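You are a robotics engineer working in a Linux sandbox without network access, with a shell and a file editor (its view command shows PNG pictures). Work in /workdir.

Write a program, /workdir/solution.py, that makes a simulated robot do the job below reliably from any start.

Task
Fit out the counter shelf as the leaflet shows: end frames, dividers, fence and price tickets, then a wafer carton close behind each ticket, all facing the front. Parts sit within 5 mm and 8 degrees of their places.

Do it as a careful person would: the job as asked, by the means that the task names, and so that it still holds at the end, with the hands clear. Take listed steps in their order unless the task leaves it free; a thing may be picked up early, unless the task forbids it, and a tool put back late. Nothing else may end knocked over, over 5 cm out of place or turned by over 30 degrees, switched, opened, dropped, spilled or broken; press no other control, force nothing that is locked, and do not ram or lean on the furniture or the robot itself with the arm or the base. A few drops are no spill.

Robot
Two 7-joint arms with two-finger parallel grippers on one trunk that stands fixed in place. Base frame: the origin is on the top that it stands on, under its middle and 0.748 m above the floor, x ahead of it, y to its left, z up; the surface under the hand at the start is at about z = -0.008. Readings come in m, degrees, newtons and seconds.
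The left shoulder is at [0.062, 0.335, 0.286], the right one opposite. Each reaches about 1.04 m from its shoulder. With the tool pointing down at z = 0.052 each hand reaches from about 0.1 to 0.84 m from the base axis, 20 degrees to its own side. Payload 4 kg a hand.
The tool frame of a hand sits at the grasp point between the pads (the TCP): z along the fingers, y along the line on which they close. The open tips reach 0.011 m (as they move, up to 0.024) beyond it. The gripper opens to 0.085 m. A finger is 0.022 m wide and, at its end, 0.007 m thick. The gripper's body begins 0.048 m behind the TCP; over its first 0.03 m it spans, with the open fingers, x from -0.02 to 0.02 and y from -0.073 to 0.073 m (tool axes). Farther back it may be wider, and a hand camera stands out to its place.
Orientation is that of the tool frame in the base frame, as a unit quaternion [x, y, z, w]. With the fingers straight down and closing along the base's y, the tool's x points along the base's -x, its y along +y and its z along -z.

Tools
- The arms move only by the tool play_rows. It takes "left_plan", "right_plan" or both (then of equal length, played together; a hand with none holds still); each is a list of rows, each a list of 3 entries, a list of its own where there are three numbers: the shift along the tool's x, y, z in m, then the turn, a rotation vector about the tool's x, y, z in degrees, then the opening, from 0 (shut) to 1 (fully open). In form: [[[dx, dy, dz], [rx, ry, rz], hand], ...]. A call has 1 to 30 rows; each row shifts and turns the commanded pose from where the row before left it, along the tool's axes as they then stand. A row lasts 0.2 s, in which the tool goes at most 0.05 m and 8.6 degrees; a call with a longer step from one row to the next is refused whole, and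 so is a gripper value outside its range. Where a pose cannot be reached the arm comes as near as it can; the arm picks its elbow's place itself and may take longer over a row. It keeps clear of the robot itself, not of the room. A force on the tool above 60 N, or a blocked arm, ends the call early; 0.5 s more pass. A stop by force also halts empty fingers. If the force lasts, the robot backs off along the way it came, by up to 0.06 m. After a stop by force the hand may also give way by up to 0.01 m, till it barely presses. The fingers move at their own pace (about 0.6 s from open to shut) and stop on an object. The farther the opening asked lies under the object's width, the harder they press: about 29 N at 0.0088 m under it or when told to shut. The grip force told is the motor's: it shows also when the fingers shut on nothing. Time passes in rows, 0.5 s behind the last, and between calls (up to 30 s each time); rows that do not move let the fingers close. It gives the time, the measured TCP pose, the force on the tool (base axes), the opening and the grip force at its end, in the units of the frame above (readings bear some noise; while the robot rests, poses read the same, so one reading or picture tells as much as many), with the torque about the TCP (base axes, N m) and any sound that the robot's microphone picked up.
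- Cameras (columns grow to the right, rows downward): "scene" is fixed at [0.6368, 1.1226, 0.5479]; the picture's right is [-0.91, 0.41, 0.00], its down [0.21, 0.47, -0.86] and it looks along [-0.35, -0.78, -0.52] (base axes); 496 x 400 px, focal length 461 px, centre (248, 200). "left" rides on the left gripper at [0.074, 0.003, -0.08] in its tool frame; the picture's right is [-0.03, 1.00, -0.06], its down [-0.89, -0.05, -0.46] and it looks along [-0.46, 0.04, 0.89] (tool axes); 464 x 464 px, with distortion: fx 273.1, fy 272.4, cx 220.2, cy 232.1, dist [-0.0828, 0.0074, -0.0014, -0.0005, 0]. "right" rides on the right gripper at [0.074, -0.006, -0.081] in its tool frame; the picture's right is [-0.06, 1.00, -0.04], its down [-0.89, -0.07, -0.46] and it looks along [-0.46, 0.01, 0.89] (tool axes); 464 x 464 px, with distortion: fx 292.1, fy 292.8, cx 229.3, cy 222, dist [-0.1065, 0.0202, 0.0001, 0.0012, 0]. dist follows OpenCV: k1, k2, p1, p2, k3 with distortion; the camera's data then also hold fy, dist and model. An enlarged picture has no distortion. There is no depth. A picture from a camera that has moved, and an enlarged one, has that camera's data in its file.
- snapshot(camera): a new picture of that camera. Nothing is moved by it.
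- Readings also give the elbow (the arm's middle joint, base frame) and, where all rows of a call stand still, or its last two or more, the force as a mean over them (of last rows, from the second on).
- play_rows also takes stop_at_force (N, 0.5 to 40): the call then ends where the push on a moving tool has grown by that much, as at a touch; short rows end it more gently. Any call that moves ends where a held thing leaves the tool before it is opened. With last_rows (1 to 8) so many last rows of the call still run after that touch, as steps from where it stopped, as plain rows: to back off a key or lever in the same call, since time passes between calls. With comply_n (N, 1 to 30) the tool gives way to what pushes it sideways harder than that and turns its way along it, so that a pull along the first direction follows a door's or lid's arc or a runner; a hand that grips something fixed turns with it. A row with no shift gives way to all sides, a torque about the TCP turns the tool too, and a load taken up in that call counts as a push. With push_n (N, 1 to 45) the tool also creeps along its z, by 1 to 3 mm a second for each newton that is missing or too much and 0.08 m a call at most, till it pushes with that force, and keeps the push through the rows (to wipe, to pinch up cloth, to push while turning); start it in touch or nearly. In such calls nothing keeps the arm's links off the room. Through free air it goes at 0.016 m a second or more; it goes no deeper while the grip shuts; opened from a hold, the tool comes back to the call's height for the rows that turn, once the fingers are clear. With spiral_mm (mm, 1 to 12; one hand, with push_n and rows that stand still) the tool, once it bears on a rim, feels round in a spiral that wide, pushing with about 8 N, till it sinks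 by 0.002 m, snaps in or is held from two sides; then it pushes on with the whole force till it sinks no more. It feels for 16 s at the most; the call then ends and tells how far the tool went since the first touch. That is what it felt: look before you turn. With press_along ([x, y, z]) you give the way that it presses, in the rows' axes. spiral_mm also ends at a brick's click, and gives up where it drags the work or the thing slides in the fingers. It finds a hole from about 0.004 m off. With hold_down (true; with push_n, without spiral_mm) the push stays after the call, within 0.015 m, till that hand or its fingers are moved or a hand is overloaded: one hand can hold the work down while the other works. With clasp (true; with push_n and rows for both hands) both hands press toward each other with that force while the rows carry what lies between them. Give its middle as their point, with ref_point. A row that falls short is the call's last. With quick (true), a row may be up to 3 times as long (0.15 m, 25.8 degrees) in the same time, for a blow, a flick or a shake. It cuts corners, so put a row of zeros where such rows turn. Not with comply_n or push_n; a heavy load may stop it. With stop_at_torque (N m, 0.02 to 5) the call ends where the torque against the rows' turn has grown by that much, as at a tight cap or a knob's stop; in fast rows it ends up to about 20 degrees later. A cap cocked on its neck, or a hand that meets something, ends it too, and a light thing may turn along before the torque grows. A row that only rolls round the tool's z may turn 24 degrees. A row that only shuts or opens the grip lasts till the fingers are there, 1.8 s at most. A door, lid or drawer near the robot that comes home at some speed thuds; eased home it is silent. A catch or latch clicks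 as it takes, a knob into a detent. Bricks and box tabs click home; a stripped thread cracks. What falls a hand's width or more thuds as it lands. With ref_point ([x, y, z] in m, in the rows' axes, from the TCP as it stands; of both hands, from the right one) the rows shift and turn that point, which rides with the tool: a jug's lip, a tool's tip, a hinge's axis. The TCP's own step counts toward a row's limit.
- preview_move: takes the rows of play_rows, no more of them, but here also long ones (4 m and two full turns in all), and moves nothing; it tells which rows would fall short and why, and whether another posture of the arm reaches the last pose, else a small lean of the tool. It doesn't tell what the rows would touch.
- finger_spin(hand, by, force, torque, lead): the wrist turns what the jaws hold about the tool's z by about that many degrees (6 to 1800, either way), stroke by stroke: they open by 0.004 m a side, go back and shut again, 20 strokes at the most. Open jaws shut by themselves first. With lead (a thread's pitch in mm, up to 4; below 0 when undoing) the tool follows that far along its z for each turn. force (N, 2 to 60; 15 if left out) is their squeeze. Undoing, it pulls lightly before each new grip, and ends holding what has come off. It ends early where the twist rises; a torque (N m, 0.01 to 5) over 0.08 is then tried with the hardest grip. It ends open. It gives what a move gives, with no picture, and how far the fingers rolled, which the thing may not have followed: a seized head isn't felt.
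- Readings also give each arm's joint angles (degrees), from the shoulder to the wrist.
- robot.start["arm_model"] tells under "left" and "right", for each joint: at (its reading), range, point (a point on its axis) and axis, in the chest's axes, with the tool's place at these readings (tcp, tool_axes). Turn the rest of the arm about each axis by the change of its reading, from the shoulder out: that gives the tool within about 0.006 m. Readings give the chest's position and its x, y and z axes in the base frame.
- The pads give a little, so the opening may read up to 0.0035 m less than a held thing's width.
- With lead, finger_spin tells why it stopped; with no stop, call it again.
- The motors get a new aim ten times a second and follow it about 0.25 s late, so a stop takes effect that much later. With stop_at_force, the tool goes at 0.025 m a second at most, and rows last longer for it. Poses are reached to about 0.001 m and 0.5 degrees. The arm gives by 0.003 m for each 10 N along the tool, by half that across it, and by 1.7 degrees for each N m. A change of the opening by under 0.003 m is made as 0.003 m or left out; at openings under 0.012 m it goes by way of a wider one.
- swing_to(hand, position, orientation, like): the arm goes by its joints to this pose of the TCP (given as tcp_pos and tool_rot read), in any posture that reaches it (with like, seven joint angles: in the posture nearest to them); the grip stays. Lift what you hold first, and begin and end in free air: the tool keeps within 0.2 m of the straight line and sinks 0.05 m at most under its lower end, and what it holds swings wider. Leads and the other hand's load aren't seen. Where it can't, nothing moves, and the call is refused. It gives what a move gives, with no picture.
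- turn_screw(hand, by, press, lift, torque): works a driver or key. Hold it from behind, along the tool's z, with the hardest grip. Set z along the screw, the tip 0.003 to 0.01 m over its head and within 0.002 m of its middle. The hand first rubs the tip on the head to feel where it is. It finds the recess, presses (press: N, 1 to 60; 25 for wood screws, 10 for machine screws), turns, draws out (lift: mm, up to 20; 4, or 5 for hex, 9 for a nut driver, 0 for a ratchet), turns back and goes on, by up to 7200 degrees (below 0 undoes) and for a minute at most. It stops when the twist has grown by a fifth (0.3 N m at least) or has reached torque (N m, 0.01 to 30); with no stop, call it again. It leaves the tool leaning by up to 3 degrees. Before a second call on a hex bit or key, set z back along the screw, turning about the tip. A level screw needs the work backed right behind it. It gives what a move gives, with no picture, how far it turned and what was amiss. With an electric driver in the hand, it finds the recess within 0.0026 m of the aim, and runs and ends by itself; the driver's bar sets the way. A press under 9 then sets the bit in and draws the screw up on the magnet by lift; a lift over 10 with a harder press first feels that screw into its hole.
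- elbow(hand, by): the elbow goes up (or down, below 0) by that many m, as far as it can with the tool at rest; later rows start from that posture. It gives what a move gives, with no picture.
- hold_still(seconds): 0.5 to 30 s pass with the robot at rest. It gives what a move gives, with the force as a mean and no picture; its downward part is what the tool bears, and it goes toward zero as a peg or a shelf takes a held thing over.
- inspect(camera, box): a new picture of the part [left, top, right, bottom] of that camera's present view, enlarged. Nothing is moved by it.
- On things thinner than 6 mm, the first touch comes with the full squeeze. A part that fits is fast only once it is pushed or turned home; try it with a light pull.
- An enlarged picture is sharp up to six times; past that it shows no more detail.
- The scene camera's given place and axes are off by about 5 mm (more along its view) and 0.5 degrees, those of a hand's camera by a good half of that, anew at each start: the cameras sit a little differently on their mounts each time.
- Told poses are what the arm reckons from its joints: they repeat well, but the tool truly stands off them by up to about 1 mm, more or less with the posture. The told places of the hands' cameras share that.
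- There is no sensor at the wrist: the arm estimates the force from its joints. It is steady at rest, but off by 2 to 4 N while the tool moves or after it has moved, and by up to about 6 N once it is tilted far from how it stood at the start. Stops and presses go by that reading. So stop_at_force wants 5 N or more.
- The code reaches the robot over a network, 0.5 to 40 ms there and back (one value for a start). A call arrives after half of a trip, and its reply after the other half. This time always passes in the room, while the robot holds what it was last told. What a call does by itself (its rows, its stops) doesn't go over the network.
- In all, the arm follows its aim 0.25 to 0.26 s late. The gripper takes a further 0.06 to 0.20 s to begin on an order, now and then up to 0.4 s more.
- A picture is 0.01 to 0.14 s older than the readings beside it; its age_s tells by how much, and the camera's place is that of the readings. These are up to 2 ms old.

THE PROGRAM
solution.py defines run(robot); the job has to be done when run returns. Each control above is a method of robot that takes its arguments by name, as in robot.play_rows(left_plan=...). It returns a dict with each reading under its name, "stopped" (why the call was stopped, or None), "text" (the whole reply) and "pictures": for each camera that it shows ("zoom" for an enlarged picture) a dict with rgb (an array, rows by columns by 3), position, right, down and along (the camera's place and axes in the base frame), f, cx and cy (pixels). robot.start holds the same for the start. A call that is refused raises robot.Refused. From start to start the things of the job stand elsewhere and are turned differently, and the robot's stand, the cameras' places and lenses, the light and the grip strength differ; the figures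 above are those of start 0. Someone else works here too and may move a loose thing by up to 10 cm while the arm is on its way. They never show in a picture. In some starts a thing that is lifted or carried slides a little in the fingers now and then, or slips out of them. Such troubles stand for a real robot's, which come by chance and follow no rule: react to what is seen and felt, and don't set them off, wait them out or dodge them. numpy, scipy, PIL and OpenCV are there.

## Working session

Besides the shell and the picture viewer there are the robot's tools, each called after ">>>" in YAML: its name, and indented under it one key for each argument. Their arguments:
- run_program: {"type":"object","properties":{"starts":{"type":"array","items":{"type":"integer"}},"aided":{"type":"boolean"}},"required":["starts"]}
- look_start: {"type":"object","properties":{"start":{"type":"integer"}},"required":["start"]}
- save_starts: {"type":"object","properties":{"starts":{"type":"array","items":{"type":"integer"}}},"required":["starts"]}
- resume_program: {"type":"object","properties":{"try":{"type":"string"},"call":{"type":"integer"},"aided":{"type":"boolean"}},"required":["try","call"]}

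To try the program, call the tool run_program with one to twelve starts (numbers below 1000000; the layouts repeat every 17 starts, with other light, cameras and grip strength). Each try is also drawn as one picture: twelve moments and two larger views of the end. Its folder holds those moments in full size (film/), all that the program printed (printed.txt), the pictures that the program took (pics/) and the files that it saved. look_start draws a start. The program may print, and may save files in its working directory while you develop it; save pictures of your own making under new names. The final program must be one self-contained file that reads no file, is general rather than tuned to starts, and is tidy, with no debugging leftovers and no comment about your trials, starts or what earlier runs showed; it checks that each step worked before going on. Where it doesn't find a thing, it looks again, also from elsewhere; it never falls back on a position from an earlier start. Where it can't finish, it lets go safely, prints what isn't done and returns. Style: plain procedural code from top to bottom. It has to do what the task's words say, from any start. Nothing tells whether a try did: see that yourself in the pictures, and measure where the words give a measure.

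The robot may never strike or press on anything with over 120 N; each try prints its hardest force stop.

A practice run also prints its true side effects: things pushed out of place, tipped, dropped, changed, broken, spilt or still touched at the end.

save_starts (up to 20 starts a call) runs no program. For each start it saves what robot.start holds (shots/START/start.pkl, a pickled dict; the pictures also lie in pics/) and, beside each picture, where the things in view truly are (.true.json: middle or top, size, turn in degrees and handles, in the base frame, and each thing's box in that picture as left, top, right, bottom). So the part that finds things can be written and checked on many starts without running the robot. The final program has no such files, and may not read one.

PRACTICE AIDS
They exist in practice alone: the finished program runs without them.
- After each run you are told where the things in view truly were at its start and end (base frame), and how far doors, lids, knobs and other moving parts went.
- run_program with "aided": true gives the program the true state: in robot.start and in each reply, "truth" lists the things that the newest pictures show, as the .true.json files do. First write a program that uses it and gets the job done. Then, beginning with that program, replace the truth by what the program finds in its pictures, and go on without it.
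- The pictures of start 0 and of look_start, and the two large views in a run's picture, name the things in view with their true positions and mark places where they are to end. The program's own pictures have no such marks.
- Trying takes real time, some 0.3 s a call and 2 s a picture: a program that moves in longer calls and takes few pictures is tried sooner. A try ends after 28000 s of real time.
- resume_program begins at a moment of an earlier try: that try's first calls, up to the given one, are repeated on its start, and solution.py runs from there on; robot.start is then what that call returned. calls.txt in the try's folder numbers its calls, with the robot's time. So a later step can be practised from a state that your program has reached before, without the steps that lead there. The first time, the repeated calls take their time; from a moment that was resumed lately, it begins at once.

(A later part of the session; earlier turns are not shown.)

View /workdir/tmp/a.png

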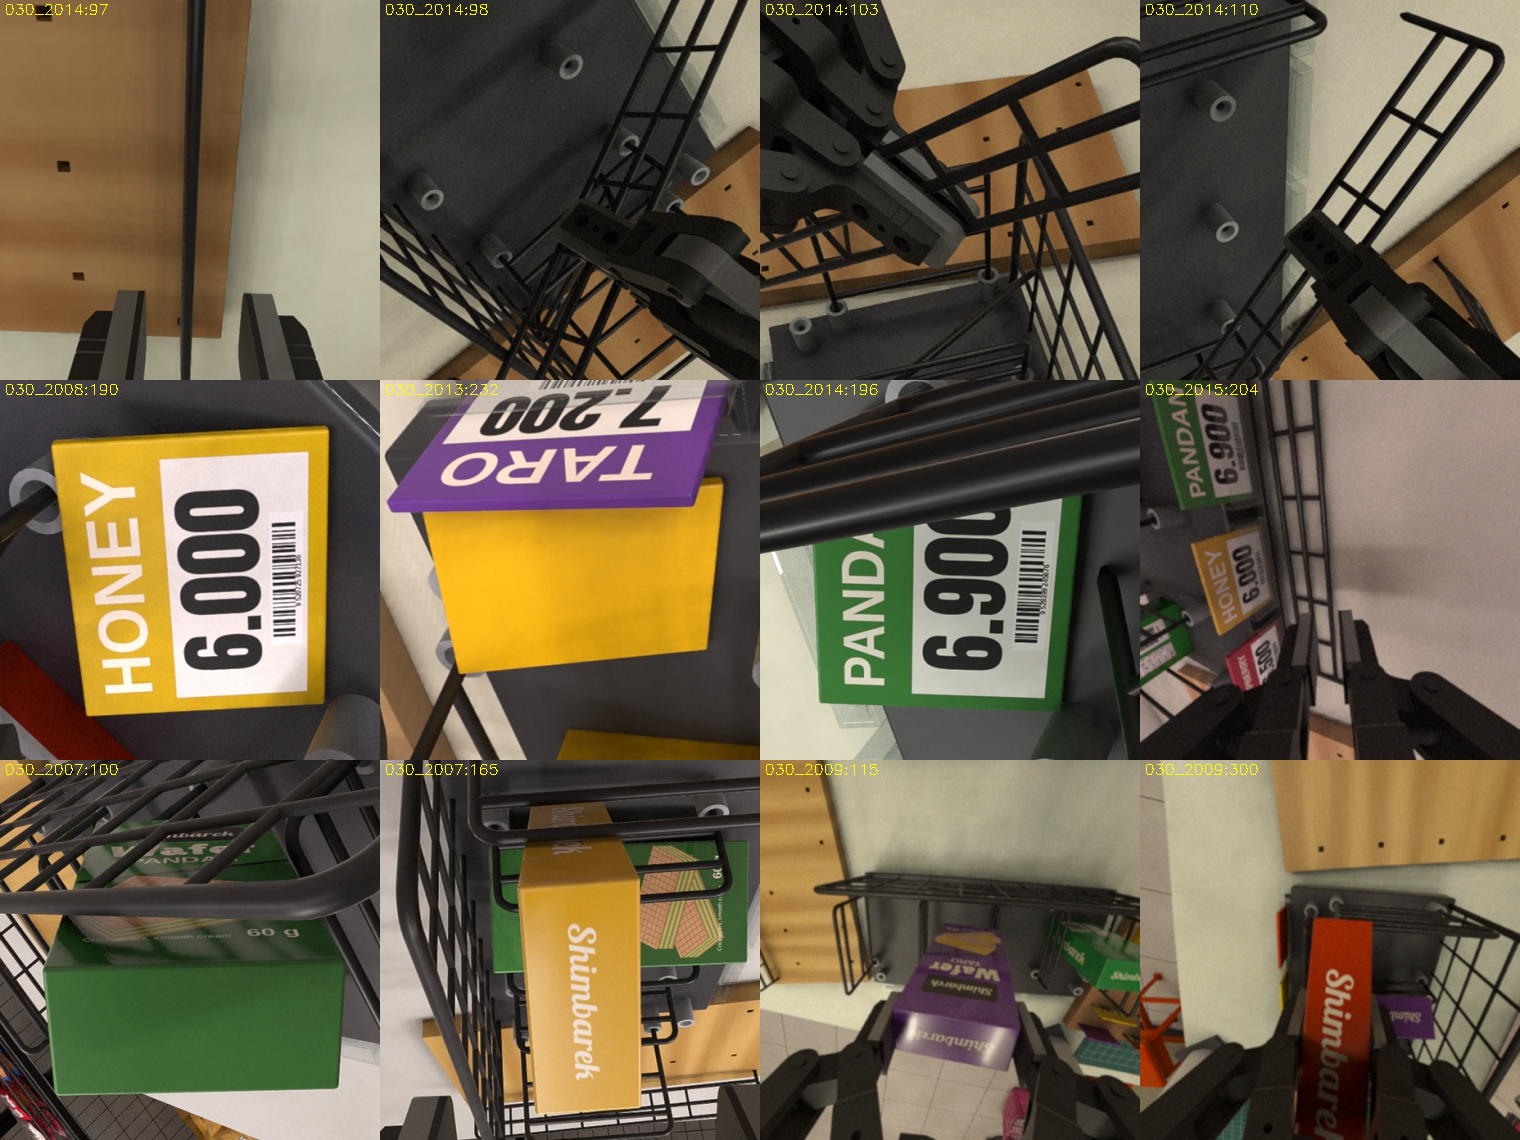

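```bash
cd /workdir; wc -l src/*.py; cat src/p6_survey.py
```

```text
   111 src/dev.py
   143 src/p1_base.py
   201 src/p2_shapes.py
   437 src/p3_vision.py
   318 src/p4_motion.py
   233 src/p5_grasps.py
   241 src/p6_survey.py
   477 src/p7_job.py
    35 src/x1.py
    12 src/x10.py
    14 src/x11.py
    13 src/x12.py
    10 src/x13.py
    55 src/x2.py
    67 src/x3.py
    82 src/x4.py
    11 src/x5.py
    19 src/x6.py
    28 src/x7.py
    28 src/x8.py
    44 src/x9.py
  2579 total


# ---------------------------------------------------------------- looking round

def begin(robot):
    world.clear()
    world.update({"robot": robot, "readings": dict(robot.start), "site": None, "parts": [], "insert drawn out": 0.0,
                  "cast": {hand: np.ones(3) for hand in HANDS}})
    world["opening"] = {hand: FULL_OPENING for hand in HANDS}
    world["lens"] = {hand: look(hand) for hand in HANDS}
    world["mount"] = {hand: inverse(tool_pose(hand)) @ world["lens"][hand]["told"] for hand in HANDS}


def search_shelf():
    """Look over the counter in front of the left arm until the shelf's sockets show."""
    for x, y, heading in ((0.33, 0.35, 135), (0.36, 0.33, 45), (0.4, 0.2, 0), (0.42, 0.48, 90), (0.27, 0.25, -45)):
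        area = corners((0.36, 0.36, 0.05)) + (x, y, 0)
        found = guess_shelf([look_at("left", area, from_above(heading, 12), 0.38, heading)], least=9)
        if found:
            return found
    raise Trouble("the shelf was not found")


def gauge_camera(hand):
    """Calibrate a hand's camera on the shelf's sockets; the left one also measures the shelf."""
    middle = 0.0 if hand == "left" else 0.1
    yaw, sockets = yaw_of(world["shelf"]) + chance.uniform(-10, 10), carry(world["shelf"], world["scale"] * SOCKETS)
    views = []
    for x, half, distance, heading, slant in ((middle, 0.17 - middle / 2, 0.32, 270, 0),
                                              (0.12, 0.05, 0.25, 180, 12), (1.6 * middle - 0.12, 0.05, 0.25, 180, 12),
                                              (0, 0.17, 0.42, 180, 30), (middle, 0.17 - middle / 2, 0.32, 90, 5)):
        points = np.vstack([socket + corners((0.02, 0.02, 0)) for socket in sockets[np.abs(SOCKETS[:, 0] - x) < half]])
        views.append(look_at(hand, points, from_above(yaw + heading, slant), distance, yaw + heading))
    if calibrate(hand, views, measure_kit=hand == "left") > 0.1:
        raise Trouble(f"the {hand} camera does not see the shelf where it was")
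    pixels = np.vstack([view["rgb"][::8, ::8].reshape(-1, 3) + 1.0 for view in views])
    world["cast"][hand] = np.median(pixels / pixels.mean(1, keepdims=True), axis=0)
    world["counter"] = world["shelf"][2, 3]


def measure_shelf():
    """Find the shelf, measure the kit on it and calibrate both cameras."""
    world.update({"scale": 1.0, "counter": 0.0, "shelf": None, "mount error": {hand: np.eye(4) for hand in HANDS}})
    park("right")
    world["shelf"], world["scale"] = search_shelf()
    if world["site"] is None:
        world["site"] = world["shelf"]
    gauge_camera("left")
    park("left")
    gauge_camera("right")
    world["parts"] = list_parts()
    for table in (part_body, grasps_of):
        table.cache_clear()


def list_parts():
    """The parts, each with its place on the shelf. The pocket that both hands reach best is filled last."""
    rails = [("end frame", RAILS[0]), ("end frame", RAILS[-1])] + [("divider", x) for x in RAILS[1:-1]]
    entries = [(kind, "dark", scaled(x, 0.05, 0.03) @ turn("z", 90)) for kind, x in rails]
    entries += [("ticket", COLOURS[lane], scaled(LANES[lane], -0.054, 0.008)) for lane in (3, 2, 0, 1)]
    entries += [("fence", "dark", scaled(0, -0.024, 0.03))]
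    entries += [("carton", colour, scaled(x, 0.0025, 0.03)) for colour, x in zip(COLOURS, LANES)]
    return [{"kind": kind, "colour": colour, "place": place, "supply": "block" if kind in BARS else "insert",
             "pose": None, "home": None, "lost": True, "doubtful": False, "waiting": False, "sureness": 0.0,
             "hand": None, "grip": None, "grasp": None, "failures": []} for kind, colour, place in entries]


def name_of(part):
    return part["kind"] if part["kind"] in BARS else f"{part['colour']} {part['kind']}"


def frame_points(part, *poses):
    """A few points spread over the part at these poses, to aim a camera at."""
    box = corners(size_of(part["kind"]))
    return np.vstack([carry(pose, np.vstack([box, (box + box.mean(0)) / 2])) for pose in poses])


def viewer(point):
    """The hand whose camera gets best at this point; the other one makes way."""
    near_right, near_left = (length((point - SHOULDER[hand])[:2]) for hand in ("right", "left"))
    hand = "right" if near_right < 0.6 or (near_left < 0.2 and near_right < 0.7) else "left"
    get_ready(hand)
    return hand


def look_from(hand, points, directions, distance, part=None):
    """Pictures of the points from as many of these directions as the hand gets to."""
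    rise(hand)
    set_opening(hand, FULL_OPENING)
    views = []
    for direction in directions:
        with contextlib.suppress(Trouble):
            views.append(look_at(hand, points, direction, distance, part=part))
    if not views:
        raise Trouble(f"the {hand} camera has no view")
    return views


def look_round(hand, middle, width):
    """Pictures of the area round middle from above and from all sides."""
    azimuth = yaw_of(world["shelf"]) - chance.uniform(50, 90)
    area = carry(shift(*middle[:2], world["counter"]) @ turn("z", azimuth), corners((width, width, 0.12), 0.03))
    return look_from(hand, area, [UP] + [from_above(azimuth + angle, 22) for angle in range(0, 360, 72)], 0.36)


def read_prints(part, pose, views, flips):
    """The pose turned by that one of the flips which suits the prints; the first has the benefit of the doubt."""
    options = [about(middle_of(part["kind"], pose), flip) @ pose for flip in flips]
    if part["kind"] in BARS:
        return pose
    misfits = np.array([print_misfit(part, option, views) for option in options])
    misfits[0] -= part["sureness"]
    part["sureness"] = min(np.diff(np.sort(misfits))[0], 0.25)
    return options[misfits.argmin()]


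def is_unread(part):
    """Whether the prints seen so far leave it open which way round the part is."""
    return part["kind"] not in BARS and part["sureness"] < 0.05


def half_turns():
    """The turns about its middle after which a box fills the same room; the first two keep it upright."""
    return [np.eye(4)] + [turn(axis, 180) for axis in "zxy"]


def look_alikes(kind, pose):
    """This pose and, for a fence that is not upright, those at which most of its ladder would look the same."""
    if kind != "fence" or stands_upright(pose):
        return [pose]
    ladder, cell = scaled(z=BARS[kind][1]), (SIZE[kind][0] - 0.004) / 8
    return [pose @ scaled(x=cells * cell) @ about(ladder, turn("x", flip)) for cells in range(-2, 3) for flip in (0, 180)]


def at_home(part):
    """Whether the part is still in its slot in the supply, for all that is known."""
    if part["pose"] is None:
        return True
    return part["home"] is not None and np.allclose(pose_of(part)[:3], part["home"][:3], rtol=0, atol=(0.2, 0.2, 0.2, 0.01))


def stands_as_before(part, views):
    pose, match, seen = fit_standing(part, part["pose"], views)
    return match > 0.7 and seen > 0.15 and length(frame_points(part, pose - part["pose"])).mean() < 0.003


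def follow_shelf(views, free_hand):
    """Check on the pictures where the shelf stands, with all that is on it. Returns how far it has shifted."""
    before = world["shelf"]
    load = [part for part in world["parts"] if not part["lost"] and is_over_shelf(part["kind"], part["pose"])]
    if not views or (shelf_is_gone(views) and not any(stands_as_before(part, views) for part in load if not part["hand"])):
        views = look_round(free_hand, carry(before, (0, 0.04, 0)), 0.36)
        if shelf_is_gone(views):
            found = guess_shelf(views, least=7)
            if not found:
                raise Trouble("the shelf was not found")
            world["shelf"] = found[0]
    drift = shelf_drift(views)
    if drift is not None and (world["shelf"] is not before or length(carry(drift, SOCKETS) - SOCKETS).mean() > 0.0018):
        world["shelf"] = world["shelf"] @ drift
    for part in load:
        part["pose"] = world["shelf"] @ inverse(before) @ part["pose"]
    return length(carry(world["shelf"] - before, SOCKETS)).max()


def common_change(pairs):
    """The level shift and turn that best takes the first pose of each pair to the second, half turns aside."""
    if not pairs:
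        return np.eye(4)
    old, new = np.mean(pairs, axis=0)[:, :2, 3]
    angle = np.mean([wrapped(2 * (yaw_of(b) - yaw_of(a))) / 2 for a, b in pairs])
    return shift(*new) @ turn("z", angle) @ shift(*-old)


def survey(supply):
    """Find the parts that stand in the drilled block or in the delivery insert."""
    hand, x, width = ("left", -0.29, 0.3) if supply == "block" else ("right", 0.29, 0.24)
    family = [part for part in world["parts"] if part["supply"] == supply]
    parts = sorted(filter(at_home, family), key=lambda part: -np.prod(SIZE[part["kind"]]))
    homes = [(part, part["home"]) for part in family if part["home"] is not None]
    middle = np.mean([home[:3, 3] for _, home in homes], axis=0) if homes else carry(world["site"], (x, 0.02, 0))
    get_ready(hand)
    views = look_round(hand, middle, width)
    for part in family:
        part.update(lost=part["lost"] or at_home(part), home=None)
    for aside in ((0, 0, 0), (0, 0.07, 0), (-0.08, -0.04, 0), (0.08, -0.04, 0)):
        missing = [part for part in parts if part["lost"]]
        spot = middle + world["site"][:3, :3] @ aside
        if missing and any(aside):
            views = look_round(hand, spot, width)
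        for part in missing:
            pose = detect(part, views, spot, upright=True)
            if pose is not None:
                part.update(pose=fit_standing(part, pose, views)[0], lost=False, sureness=0.0)
        for part in missing:
            if not part["lost"]:
                part["pose"] = read_prints(part, part["pose"], views, half_turns()[:2])
                part["doubtful"] = is_unread(part)
    for part in parts:
        part["home"] = None if part["lost"] else part["pose"]
    change = common_change([(home, part["home"]) for part, home in homes if part["home"] is not None])
    for part, home in homes:
        if part["home"] is None:
            part["home"] = change @ home


def examine(part):
    """Look closely at a part from three sides and bring its pose up to date; if it is not there it is lost."""
    pose = part["pose"]
    directions = [from_above(yaw_of(pose) + side, slant) for side, slant in ((-90, 28), (0, 0), (90, 28))]
    views = look_from(viewer(pose[:3, 3]), frame_points(part, pose), directions, 0.26, part)
    leeway = (0.006, 0.006, 0.004, 6, *[0.4 / size_of(part["kind"])[0]] * 2)
    fits = [polish(part, each, views, leeway) for each in look_alikes(part["kind"], pose)]
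    pose, match, _ = max(fits, key=lambda fit: fit[1])
    settled = fit_standing(part, stood_up(part, pose), views) if stands_upright(pose) else fit_lying(part, pose, views)
    if settled[1] > max(match - 0.05, 0.6):
        pose, match, _ = settled
    if match > 0.6:
        part.update(pose=read_prints(part, pose, views, half_turns()[:2 if at_home(part) else 4]), doubtful=False)
    elif at_home(part):
        survey(part["supply"])
    else:
        part["lost"] = True


def search_for(part):
    """Look for a lost part, first where it was last and then all over the counter."""
    last = part["pose"] if part["pose"] is not None else world["shelf"]
    places = carry(world["site"], [(0, 0, 0), (-0.3, 0, 0), (0.3, 0, 0), (0.15, 0.2, 0), (-0.2, 0.2, 0)])
    for middle in (last[:3, 3], *sorted(places, key=lambda place: length(place - last[:3, 3]))):
        views = look_round(viewer(middle), middle, 0.22)
        slots = [slot for slot in (part["home"], *stations(part)[::2]) if slot is not None]
        fits = [fit_standing(part, slot, views) for slot in slots if length(slot[:2, 3] - middle[:2]) < 0.15]
        pose = next((pose for pose, match, seen in fits if match > 0.8 and seen > 0.25), None)
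        pose = detect(part, views, middle, upright=False) if pose is None else pose
        if pose is not None:
            flips = sorted(half_turns(), key=lambda flip: angle_between(last, pose @ flip))
            part["sureness"] = 0.02
            part.update(pose=read_prints(part, pose, views, flips), lost=False, doubtful=True)
            return
    raise Trouble("it was not found")
```

```bash
cd /workdir; cat src/p7_job.py
```

```text
# ---------------------------------------------------------------- handling the parts

def is_gripped(hand, grasp):
    return grip_force(hand) > 0.7 and max(grasp["width"] - 0.004, 0.0012) < grip_width(hand) < grasp["width"] + 0.003


def is_held(part):
    """Whether the part is still in the fingers. The gentle grip on a carton may be too faint to tell; then look."""
    return is_gripped(part["hand"], part["grip"]) or (part["kind"] == "carton" and measure_grasp(part, own_view(part)))


def close_gently(hand, width):
    """A carton is crushed from a millimetre under its width on, so creep up on that."""
    opening = width - 0.0006
    while opening > width - 0.004:
        set_opening(hand, opening + 0.005)
        set_opening(hand, opening)
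        if grip_force(hand) > 1.6:
            return
        opening -= 0.0002 if grip_force(hand) > 0.3 else 0.0004


def let_go(hand, grasp):
    """Open the fingers a little and draw them back."""
    set_opening(hand, min(grasp["opening"], grasp["width"] + 0.01))
    feel_toward(hand, tool_pose(hand) @ shift(z=-grasp["depth"] - 0.02), force=10)


def loosened(part):
    """The tool's pose from which the held part can be lifted, out of its seat or from among other things.

    Legs that lean in their holes would jam and lift the block, so they are set plumb.
    """
    tool, pose = tool_pose(part["hand"]), pose_of(part)
    lean = np.degrees(np.arcsin(np.clip(pose[2, 1], -1, 1)))
    if abs(lean) < 12:
        return about(pose @ shift(z=0.008), turn("x", -lean if part["kind"] in BARS and stands_upright(pose) else 0)) @ tool
    points, solids = carry(tool, load_points(part["hand"])), scenery()

    def room(*ends):
        return [min(gap(points + step, solids), 0.005) for step in beads(*ends, 0.005)]

    def merit(aside):
        return min(room(aside + 0.01 * UP, aside + 0.12 * UP)) + np.mean(room(aside / 3, aside)) - 0.05 * length(aside[:2])

    asides = [carry(turn("z", angle), step) for angle in range(0, 360, 45) for step in ((0.012, 0, 0.008), (0.035, 0, 0.02))]
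    return shift(*max([0.012 * UP] + (asides if merit(0.012 * UP) < 0.008 else []), key=merit)) @ tool


def drag(part):
    """Set the finger tips on a part that has fallen awkwardly, and draw it to another spot."""
    for _, hand, press, goal in ranked_drags(part)[:6]:
        tool = part["pose"] @ press["tool"]
        get_ready(hand)
        set_opening(hand, 0)
        way = way_to(hand, stand_off(tool, press), [tool, goal @ press["tool"]])
        if way:
            move(hand, *way)
            if not feel_toward(hand, shift(z=0.006) @ tool, force=5):
                feel_toward(hand, shift(z=-0.008) @ tool, force=5)
            feel_toward(hand, shift(z=-0.0015) @ tool_pose(hand), force=12)
            feel_toward(hand, goal @ inverse(part["pose"]) @ tool_pose(hand), force=12)
            part["pose"] = goal
            let_go(hand, press)
            return


def approach(part):
    """Bring a hand to just short of the part. Returns the hand and its grasp.

    A fallen part that leaves the fingers too little room is by turns tried all the same and drawn to another spot,
    once the cartons that wait beside it are out of the way.
    """
    onward, fallen = routes(part)[2], not part["hand"] and not at_home(part)
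    for least_room in (0.002,) if part.pop("squeezed in", False) else (0.002, -0.001):
        for _, hand, grasp in ranked_grasps(part, onward, least_room):
            tool = pose_of(part) @ grasp["tool"]
            if not part["hand"]:
                get_ready(hand)
            set_opening(hand, grasp["opening"])
            way = way_to(hand, stand_off(tool, grasp), [tool])
            part["failures"].append((hand, tool))
            if way:
                part["squeezed in"] = fallen and least_room < 0
                move(hand, *way)
                rest()
                return hand, grasp
    neighbours = [other for other in world["parts"] if other["waiting"] and not part["waiting"] and not is_placed(other)]
    for carton in neighbours:
        install(carton)
        carton["waiting"] = is_placed(carton)
    if fallen and not neighbours and np.isfinite(onward).any():
        drag(part)
    raise Trouble("no hand could get at it")


def take(part):
    """Pick the part up, or take it out of the other hand."""
    hand, grasp = approach(part)
    giver, tool = part["hand"], pose_of(part) @ grasp["tool"]
    pose, handle = pose_of(part), pose_of(part) @ grasp["handle"]
    lean = 0.7 if grasp["depth"] and part["kind"] != "carton" else 0
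    leeway = (0.003, 0.004, 0.0007, lean, lean / 2, 0.15 / size_of(part["kind"])[0])
    seen_at, match, seen = polish(part, pose, [look(hand, frame_points(part, pose))], leeway, handle, rounds=4)
    if match > 0.55 and length((inverse(handle) @ seen_at @ grasp["handle"])[:2, 3] / (0.008, 0.005)) < 1:
        tool = seen_at @ grasp["tool"]
    elif seen > 0.2 and not giver and not part.pop("looked again", False):
        part["failures"].pop()
        part["looked again"] = True
        raise Trouble("it is not where it was")

    tip_travel = tip_reach(grasp["width"]) - tip_reach(grasp["opening"])
    beyond = 0 if grasp["depth"] else PINCH_DEPTH + tip_travel
    shortfall = feel_toward(hand, tool @ shift(z=beyond))
    if shortfall < beyond + 0.002:
        if shortfall > 0:
            move(hand, tool_pose(hand) @ shift(z=(0 if grasp["depth"] else 0.0008) - tip_travel))
        if part["kind"] == "carton":
            close_gently(hand, grasp["width"])
        else:
            set_opening(hand, max(grasp["width"] - 0.009, 0))
    if not is_gripped(hand, grasp):
        let_go(hand, grasp)
        raise Trouble("the fingers did not get hold of it")

    given_by = part["grip"]
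    x, _, z = (inverse(tool) @ tool_pose(hand))[:3, 3]
    part.update(hand=hand, grip=grasp, grasp=grasp["tool"] @ shift(x, 0, z))
    if giver:
        let_go(giver, given_by)
    else:
        gripped_at = tool_pose(hand)
        feel_toward(hand, loosened(part))
        if feel_toward(hand, shift(z=0.028) @ tool_pose(hand), force=15) > 0.002 or not is_gripped(hand, grasp):
            feel_toward(hand, gripped_at)
            part["hand"] = None
            let_go(hand, grasp)
            raise Trouble("it does not come along")
    part["failures"].pop()


def watch(part, points, earlier=()):
    """The earlier pictures of the held part and, if the free hand gets a view, one more from another side."""
    closing = tool_pose(part["hand"])[:3, 1]
    directions = np.array([from_above(azimuth, slant) for azimuth in range(0, 360, 15) for slant in (5, 25, 45, 58)])
    suitable = np.abs(directions @ closing) > 0.6
    for view in earlier:
        suitable &= directions @ unit(camera_pose(view)[:3, 3] - points.mean(0)) < 0.85
    try:
        return [*earlier, look_at(OTHER[part["hand"]], points, directions[suitable], 0.27, part=part)]
    except Trouble:
        return [*earlier]


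def own_view(part):
    """A picture from the holding hand, if that shows enough of the part to measure it by."""
    return [look(part["hand"])] if part["kind"] == "carton" else []


def measure_grasp(part, views, leeway=(0.006, 0.0004, 0.01, 0.4, 4, 0.3), swings=(0,)):
    """See how the part sits in the fingers now, where it may have swung by about so much. Returns whether the pictures tell."""
    tool = tool_pose(part["hand"])
    pads = tool @ shift(z=0.012)
    fits = [polish(part, about(pads, turn("y", swing)) @ pose_of(part), views, leeway, pads) for swing in swings]
    pose, match, seen = max(fits, key=lambda fit: (fit[1] + 0.08 * (fit is fits[len(fits) // 2])) * (fit[2] > 0.15))
    if match > 0.6 and seen > 0.15:
        part["grasp"] = inverse(pose) @ tool
    return match > 0.6 and seen > 0.15


def way_down(part, pose):
    """Poses of the part from just above all that is near down to this one, keeping off a leaning end frame."""
    points, solids = part_body(part["kind"])[1], scenery(without=part)

    def room(x, z):
        return gap(carry(pose @ shift(x, 0, z), points), solids)

    top = 0.016 + next((z for z in np.arange(0.02, 0.15, 0.004) if room(0, z) > 0.011), 0.15)
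    aside = max((0, -0.003, 0.003), key=lambda x: min(room(x, 0.08), 0.006))
    steps = [(aside, top), (aside, 0.085), (0, 0.07)] if aside else [(0, top)]
    return [pose @ shift(x, 0, z) for x, z in steps] + [pose]


def lowest_hold(part, pose):
    """How far above this pose the part has to be let go, if the fingers would meet something farther down."""
    points = carry(pose @ part["grasp"], hand_body(part["grip"]["opening"])[1])
    solids = scenery(without=part)
    return next((z for z in np.arange(0, 0.012, 0.001) if gap(points + z * UP, solids) > 0.003), 0)


def present(part, pose):
    """Carry the held part to above this pose, and let the free hand see how it sits in the fingers."""
    hand, watcher = part["hand"], OTHER[part["hand"]]
    park(watcher)
    travel(hand, way_down(part, pose)[0] @ part["grasp"], [pose @ part["grasp"]])
    set_opening(watcher, FULL_OPENING)
    points = frame_points(part, pose_of(part), pose)
    views = watch(part, points)
    if views and not measure_grasp(part, views + own_view(part)):
        views = watch(part, points, views)
        if not measure_grasp(part, views, (0.01, 0.001, 0.012, 2, 12, 1), range(-90, 91, 30)):
            raise Trouble("it cannot be made out in the fingers")
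    flip = inverse(read_prints(part, pose_of(part), views, half_turns())) @ pose_of(part)
    if not np.allclose(flip, np.eye(4)):
        part.update(grasp=flip @ part["grasp"], grip=dict(part["grip"], tool=flip @ part["grip"]["tool"]))
        raise Trouble("it is the wrong way round")
    if angle_between(part["grasp"], part["grip"]["tool"]) > 12:
        part["grip"] = dict(part["grip"], tool=part["grasp"])
        raise Trouble("it has swung round in the fingers")


def lower(part, poses, slack):
    """Feel along these poses with the held part. Returns whether its foot gets within slack of the last one's height."""
    hand, foot = part["hand"], corners(size_of(part["kind"]))[:4] if part["kind"] == "carton" else np.zeros((1, 3))
    for pose in poses:
        if feel_toward(hand, pose @ part["grasp"]):
            break
    views = [look(OTHER[hand], frame_points(part, pose_of(part))), *own_view(part)]
    if not measure_grasp(part, views, (0.002, 0.0002, 0.008, 0.2, 3, 0.2)):
        measure_grasp(part, views, (0.004, 0.0002, 0.008, 0.2, 12, 0.2))
    if angle_between(poses[-1], pose_of(part)) > 7:
        feel_toward(hand, shift(z=0.03) @ tool_pose(hand), force=15)
        raise Trouble("it has swung round in the fingers")
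    return carry(pose_of(part), foot)[:, 2].max() < poses[-1][2, 3] + slack


def probes(part, pose):
    """Level shifts at which to try the seat. A carton goes away from the corner that a rim has pushed up."""
    if part["kind"] == "carton":
        aside = 0.0
        for _ in range(4):
            yield shift(aside)
            aside -= np.copysign(0.002, (inverse(pose) @ pose_of(part))[2, 0])
    else:
        for radius, angles in ((0, (0, 0)), (0.0015, (90, 270, 0, 180)), (0.0025, (45, 225, 135, 315)), (0.0033, (90, 270, 0, 180))):
            yield from (shift(*carry(turn("z", angle), (radius, 0, 0))) for angle in angles)


def seat(part, pose):
    """Lower the held part to this pose; where it meets a rim, probe round about until it goes in.

    A carton would slide in its gentle grip unfelt, so it is also looked at just under the rims.
    """
    hand, height, way = part["hand"], lowest_hold(part, pose), way_down(part, pose)
    above = (way[0] - pose)[2, 3]
    for probe in probes(part, pose):
        steps = [each for each in way[:-1] if (each - pose)[2, 3] < above + 0.001] or [shift(z=above) @ pose]
        stages = [(steps + [shift(z=height) @ pose], max(0.003, 0.008 - height))]
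        if part["kind"] == "carton":
            stages = [(steps + [scaled(z=0.015) @ pose], 0.002), ([shift(z=height) @ pose], 0.005)]
        if all(lower(part, [each @ probe for each in poses], slack) for poses, slack in stages):
            return
        feel_toward(hand, shift(z=0.008) @ tool_pose(hand), force=15)
        above = (pose_of(part) - pose)[2, 3]
    follow_shelf([], OTHER[hand])
    raise Trouble("it does not go in")


def set_down(part, pose):
    """Bring the held part to this pose on the shelf, let go of it and see that it stands there."""
    hand, place = part["hand"], inverse(world["shelf"]) @ pose
    part["failures"].append((hand, pose @ part["grip"]["tool"]))
    present(part, pose)
    if follow_shelf([look(each) for each in HANDS], OTHER[hand]) > 0.006:
        raise Trouble("the shelf has been moved")
    pose = world["shelf"] @ place
    if not in_reach(hand, [pose @ part["grasp"]]):
        park(OTHER[hand])
    seat(part, pose)
    if follow_shelf([look(each) for each in HANDS], OTHER[hand]) > 0.006:
        raise Trouble("the shelf has been moved")
    part["failures"].pop()
    part.update(hand=None, pose=pose, doubtful=True)
    let_go(hand, part["grip"])
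    seen_at, match, seen = fit_standing(part, pose, [look(each, frame_points(part, pose)) for each in HANDS])
    if match > 0.6 and seen > 0.15 and lies_near(part, seen_at, pose):
        part.update(pose=seen_at, doubtful=is_unread(part))


def hand_over(part, pose):
    """Hold the part out at this pose for the other hand to take."""
    giver, taker = part["hand"], OTHER[part["hand"]]
    part["failures"].append((giver, pose @ part["grip"]["tool"]))
    park(taker)
    travel(giver, pose @ part["grip"]["tool"])
    set_opening(taker, FULL_OPENING)
    points, away = frame_points(part, pose_of(part)), tool_pose(giver)[:3, 2]
    azimuth = np.degrees(np.arctan2(away[1], away[0]))
    views = [look_at(taker, points, from_above(azimuth + side, slant), 0.22, part=part)
             for side, slant in ((0, 10), (-60, 45), (60, 45))]
    if not measure_grasp(part, views, (0.008, 0.002, 0.008, 12, 12, 3), range(-90, 91, 30)):
        raise Trouble("it cannot be made out in the fingers")
    take(part)


def pass_on(part):
    """Bring the held part one step nearer to its place."""
    row, grip = HANDS.index(part["hand"]), part["grip"]
    poses, rest_of_way, onward = routes(part)
    costs = rest_of_way + [awkwardness(part, pose, [grip])[row, 0] for pose in poses]
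    meeting = exchange(part, part["hand"], grip, onward) if costs.min() > HAND_OVER else None
    if meeting is not None:
        hand_over(part, meeting)
    elif np.isfinite(costs.min()):
        set_down(part, poses[costs.argmin()])
    else:
        lay_aside(part)


def lay_aside(part):
    """Bring the held part back to where it was picked up, lower it until it touches, and let go."""
    hand = part["hand"]
    x, y, _ = middle_of(part["kind"], part["pose"])[:3, 3]
    goals = [shift(z=0.04) @ part["pose"] @ part["grasp"]]
    goals += [hand_pose(x, y, world["counter"] + 0.25, heading) for heading in range(45, 360, 90)]
    with contextlib.suppress(Trouble):
        ways = (way_to(hand, goal) for goal in goals if goal[2, 2] < -0.55 and posture(hand, goal))
        move(hand, *next(filter(None, ways), []))
        lowest = carry(tool_pose(hand), load_points(hand))[:, 2].min()
        feel_toward(hand, plumb(hand, tool_pose(hand)[2, 3] - lowest), force=5)
    part.update(pose=pose_of(part), hand=None, doubtful=True)
    let_go(hand, part["grip"])


# ---------------------------------------------------------------- the job

def lies_near(part, pose, wanted):
    """Whether the part is where it is wanted. A seat keeps its part nearer than the pictures can tell."""
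    miss = inverse(middle_of(part["kind"], wanted)) @ middle_of(part["kind"], pose)
    slack = 0.8 if part["kind"] == "carton" and not part["waiting"] else 1.2
    return length(miss[:3, 3]) < slack * 0.005 and length(rotation_vector(miss)) < slack * 8


def is_placed(part):
    return (not (part["lost"] or part["hand"] or part["doubtful"])
            and any(lies_near(part, part["pose"], goal) for goal in goal_poses(part)))


def install(part):
    """Work on one part until it is seen in its place, whatever happens to it on the way."""
    troubles = 0
    for _ in range(30):
        if part["hand"] and not is_held(part):
            print(f"The {name_of(part)} slipped out of the fingers.")
            part.update(pose=pose_of(part), hand=None, lost=True)
        if is_placed(part) or troubles > (2 if part["lost"] else 6):
            break
        step = search_for if part["lost"] else pass_on if part["hand"] else examine if part["doubtful"] else take
        try:
            step(part)
        except (Trouble, world["robot"].Refused) as trouble:
            print(f"The {name_of(part)}: {trouble}.")
            troubles += not part["hand"] or is_gripped(part["hand"], part["grip"])
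            part["doubtful"] = True
    if part["hand"]:
        attempt(lay_aside, part)


def attempt(step, *arguments, times=1):
    """Try a step until it works, so many times at most."""
    for _ in range(times):
        try:
            step(*arguments)
            return
        except (Trouble, world["robot"].Refused) as trouble:
            print(f"Held up: {trouble}.")


def carton_rows():
    """The direction along the insert that leads away from its tickets, and its cartons in that order."""
    cartons = [part for part in world["parts"] if part["kind"] == "carton" and part["home"] is not None]
    if len(cartons) < 2:
        raise Trouble("the delivery insert cannot be made out")
    home = cartons[0]["home"]
    along = home[:3, 1] * np.sign(home[:3, 1] @ world["shelf"][:3, 1])
    return along, sorted(cartons, key=lambda part: part["home"][:3, 3] @ along)


def slide_insert(drawn_out):
    """Pinch the web between the two emptied carton slots and slide the insert till it is drawn out this far."""
    along, cartons = carton_rows()
    a, b = (part["home"][:3, 3] for part in cartons[-2:])
    across = (b - a) * np.sign(np.cross(b - a, along)[2])
    web = shift(*(a + b)[:2] / 2, world["counter"]) @ turn("z", np.degrees(np.arctan2(across[1], across[0])))
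    web = web @ scaled(y=-CARTON_ROWS_APART, z=SUPPLY_TOP)
    grasp = {"width": world["scale"] * WEB_WIDTH, "opening": 0.046, "depth": 0.009}
    tool = web @ hand_pose(0, 0, -grasp["depth"], -90, 9) @ shift(z=-tip_reach(grasp["width"]))
    slide = shift(*(drawn_out - world["insert drawn out"]) * web[:3, 1])

    get_ready("right")
    rise("right")
    set_opening("right", grasp["opening"])
    travel("right", shift(z=0.03) @ tool, [tool, slide @ tool])
    for probe in (0, 0.004, -0.004, 0.008, -0.008):
        aim = shift(*probe * web[:3, 1]) @ tool
        move("right", shift(z=0.02) @ aim, step=0.01)
        if feel_toward("right", aim) < 0.004:
            set_opening("right", grasp["width"] - 0.003)
            break
    gripped_at = tool_pose("right")
    if is_gripped("right", grasp):
        feel_toward("right", slide @ gripped_at, force=15)
    change = tool_pose("right") @ inverse(gripped_at)
    world["insert drawn out"] += (tool_pose("right") - gripped_at)[:3, 3] @ web[:3, 1]
    for part in world["parts"]:
        if part["supply"] == "insert" and part["home"] is not None:
            part.update(pose=change @ part["pose"] if at_home(part) else part["pose"], home=change @ part["home"])
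    let_go("right", grasp)
    if abs(drawn_out - world["insert drawn out"]) > 0.015:
        survey("insert")
        raise Trouble("the delivery insert did not slide")


def uncover_tickets():
    """Make room for the hands at the tickets, which stand between a row of cartons and the left arm's column.

    That row waits at the back of the shelf for its turn, and the insert is drawn away from the column.
    """
    for carton in filter(at_home, carton_rows()[1][:-2]):
        carton["waiting"] = True
        install(carton)
    if any(map(at_home, carton_rows()[1][:-2])):
        raise Trouble("the cartons are still in the way")
    slide_insert(0.09)
    survey("insert")


def review():
    """Look the whole shelf over, and doubt every part that is not seen in its place."""
    park("right")
    area = carry(world["shelf"] @ scaled(y=0.025), corners(world["scale"] * np.array([0.32, 0.17, 0.15]), 0.04))
    sides = ((-120, 35), (180, 30), (0, 0), (30, 25))
    views = look_from("left", area, [from_above(yaw_of(world["shelf"]) + azimuth, slant) for azimuth, slant in sides], 0.33)
    follow_shelf(views, "left")
    for part in filter(is_placed, world["parts"]):
        part["pose"], match, seen = fit_standing(part, part["pose"], views)
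        part["doubtful"] = (match < 0.6 and seen > 0.1) or not is_placed(part)


def carry_out(kind):
    """Do one step of the leaflet. Returns whether all its parts are in place."""
    parts = [part for part in world["parts"] if part["kind"] == kind]
    if kind == "ticket" and any(map(at_home, parts)):
        attempt(uncover_tickets, times=3)
    for part in parts:
        part["waiting"] = False
        install(part)
    if world["insert drawn out"] > 0.015:
        attempt(slide_insert, 0, times=3)
    return all(map(is_placed, parts))


def fit_out():
    """Go through the steps. One that fails holds up the later ones, except in the last round."""
    attempt(measure_shelf, times=4)
    if not world["parts"]:
        return
    for supply in ("insert", "block"):
        attempt(survey, supply, times=2)
    for last_round in (False, False, True):
        for kind in STEPS:
            if not carry_out(kind) and not last_round:
                break
        attempt(review)
        if all(map(is_placed, world["parts"])):
            return


def run(robot):
    begin(robot)
    fit_out()
    for hand in reversed(HANDS):
        attempt(park, hand)
    undone = [name_of(part) for part in world["parts"] or list_parts() if not is_placed(part)]
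    print("Not done: " + ", ".join(undone) + "." if undone else "The shelf is fitted out.")
```

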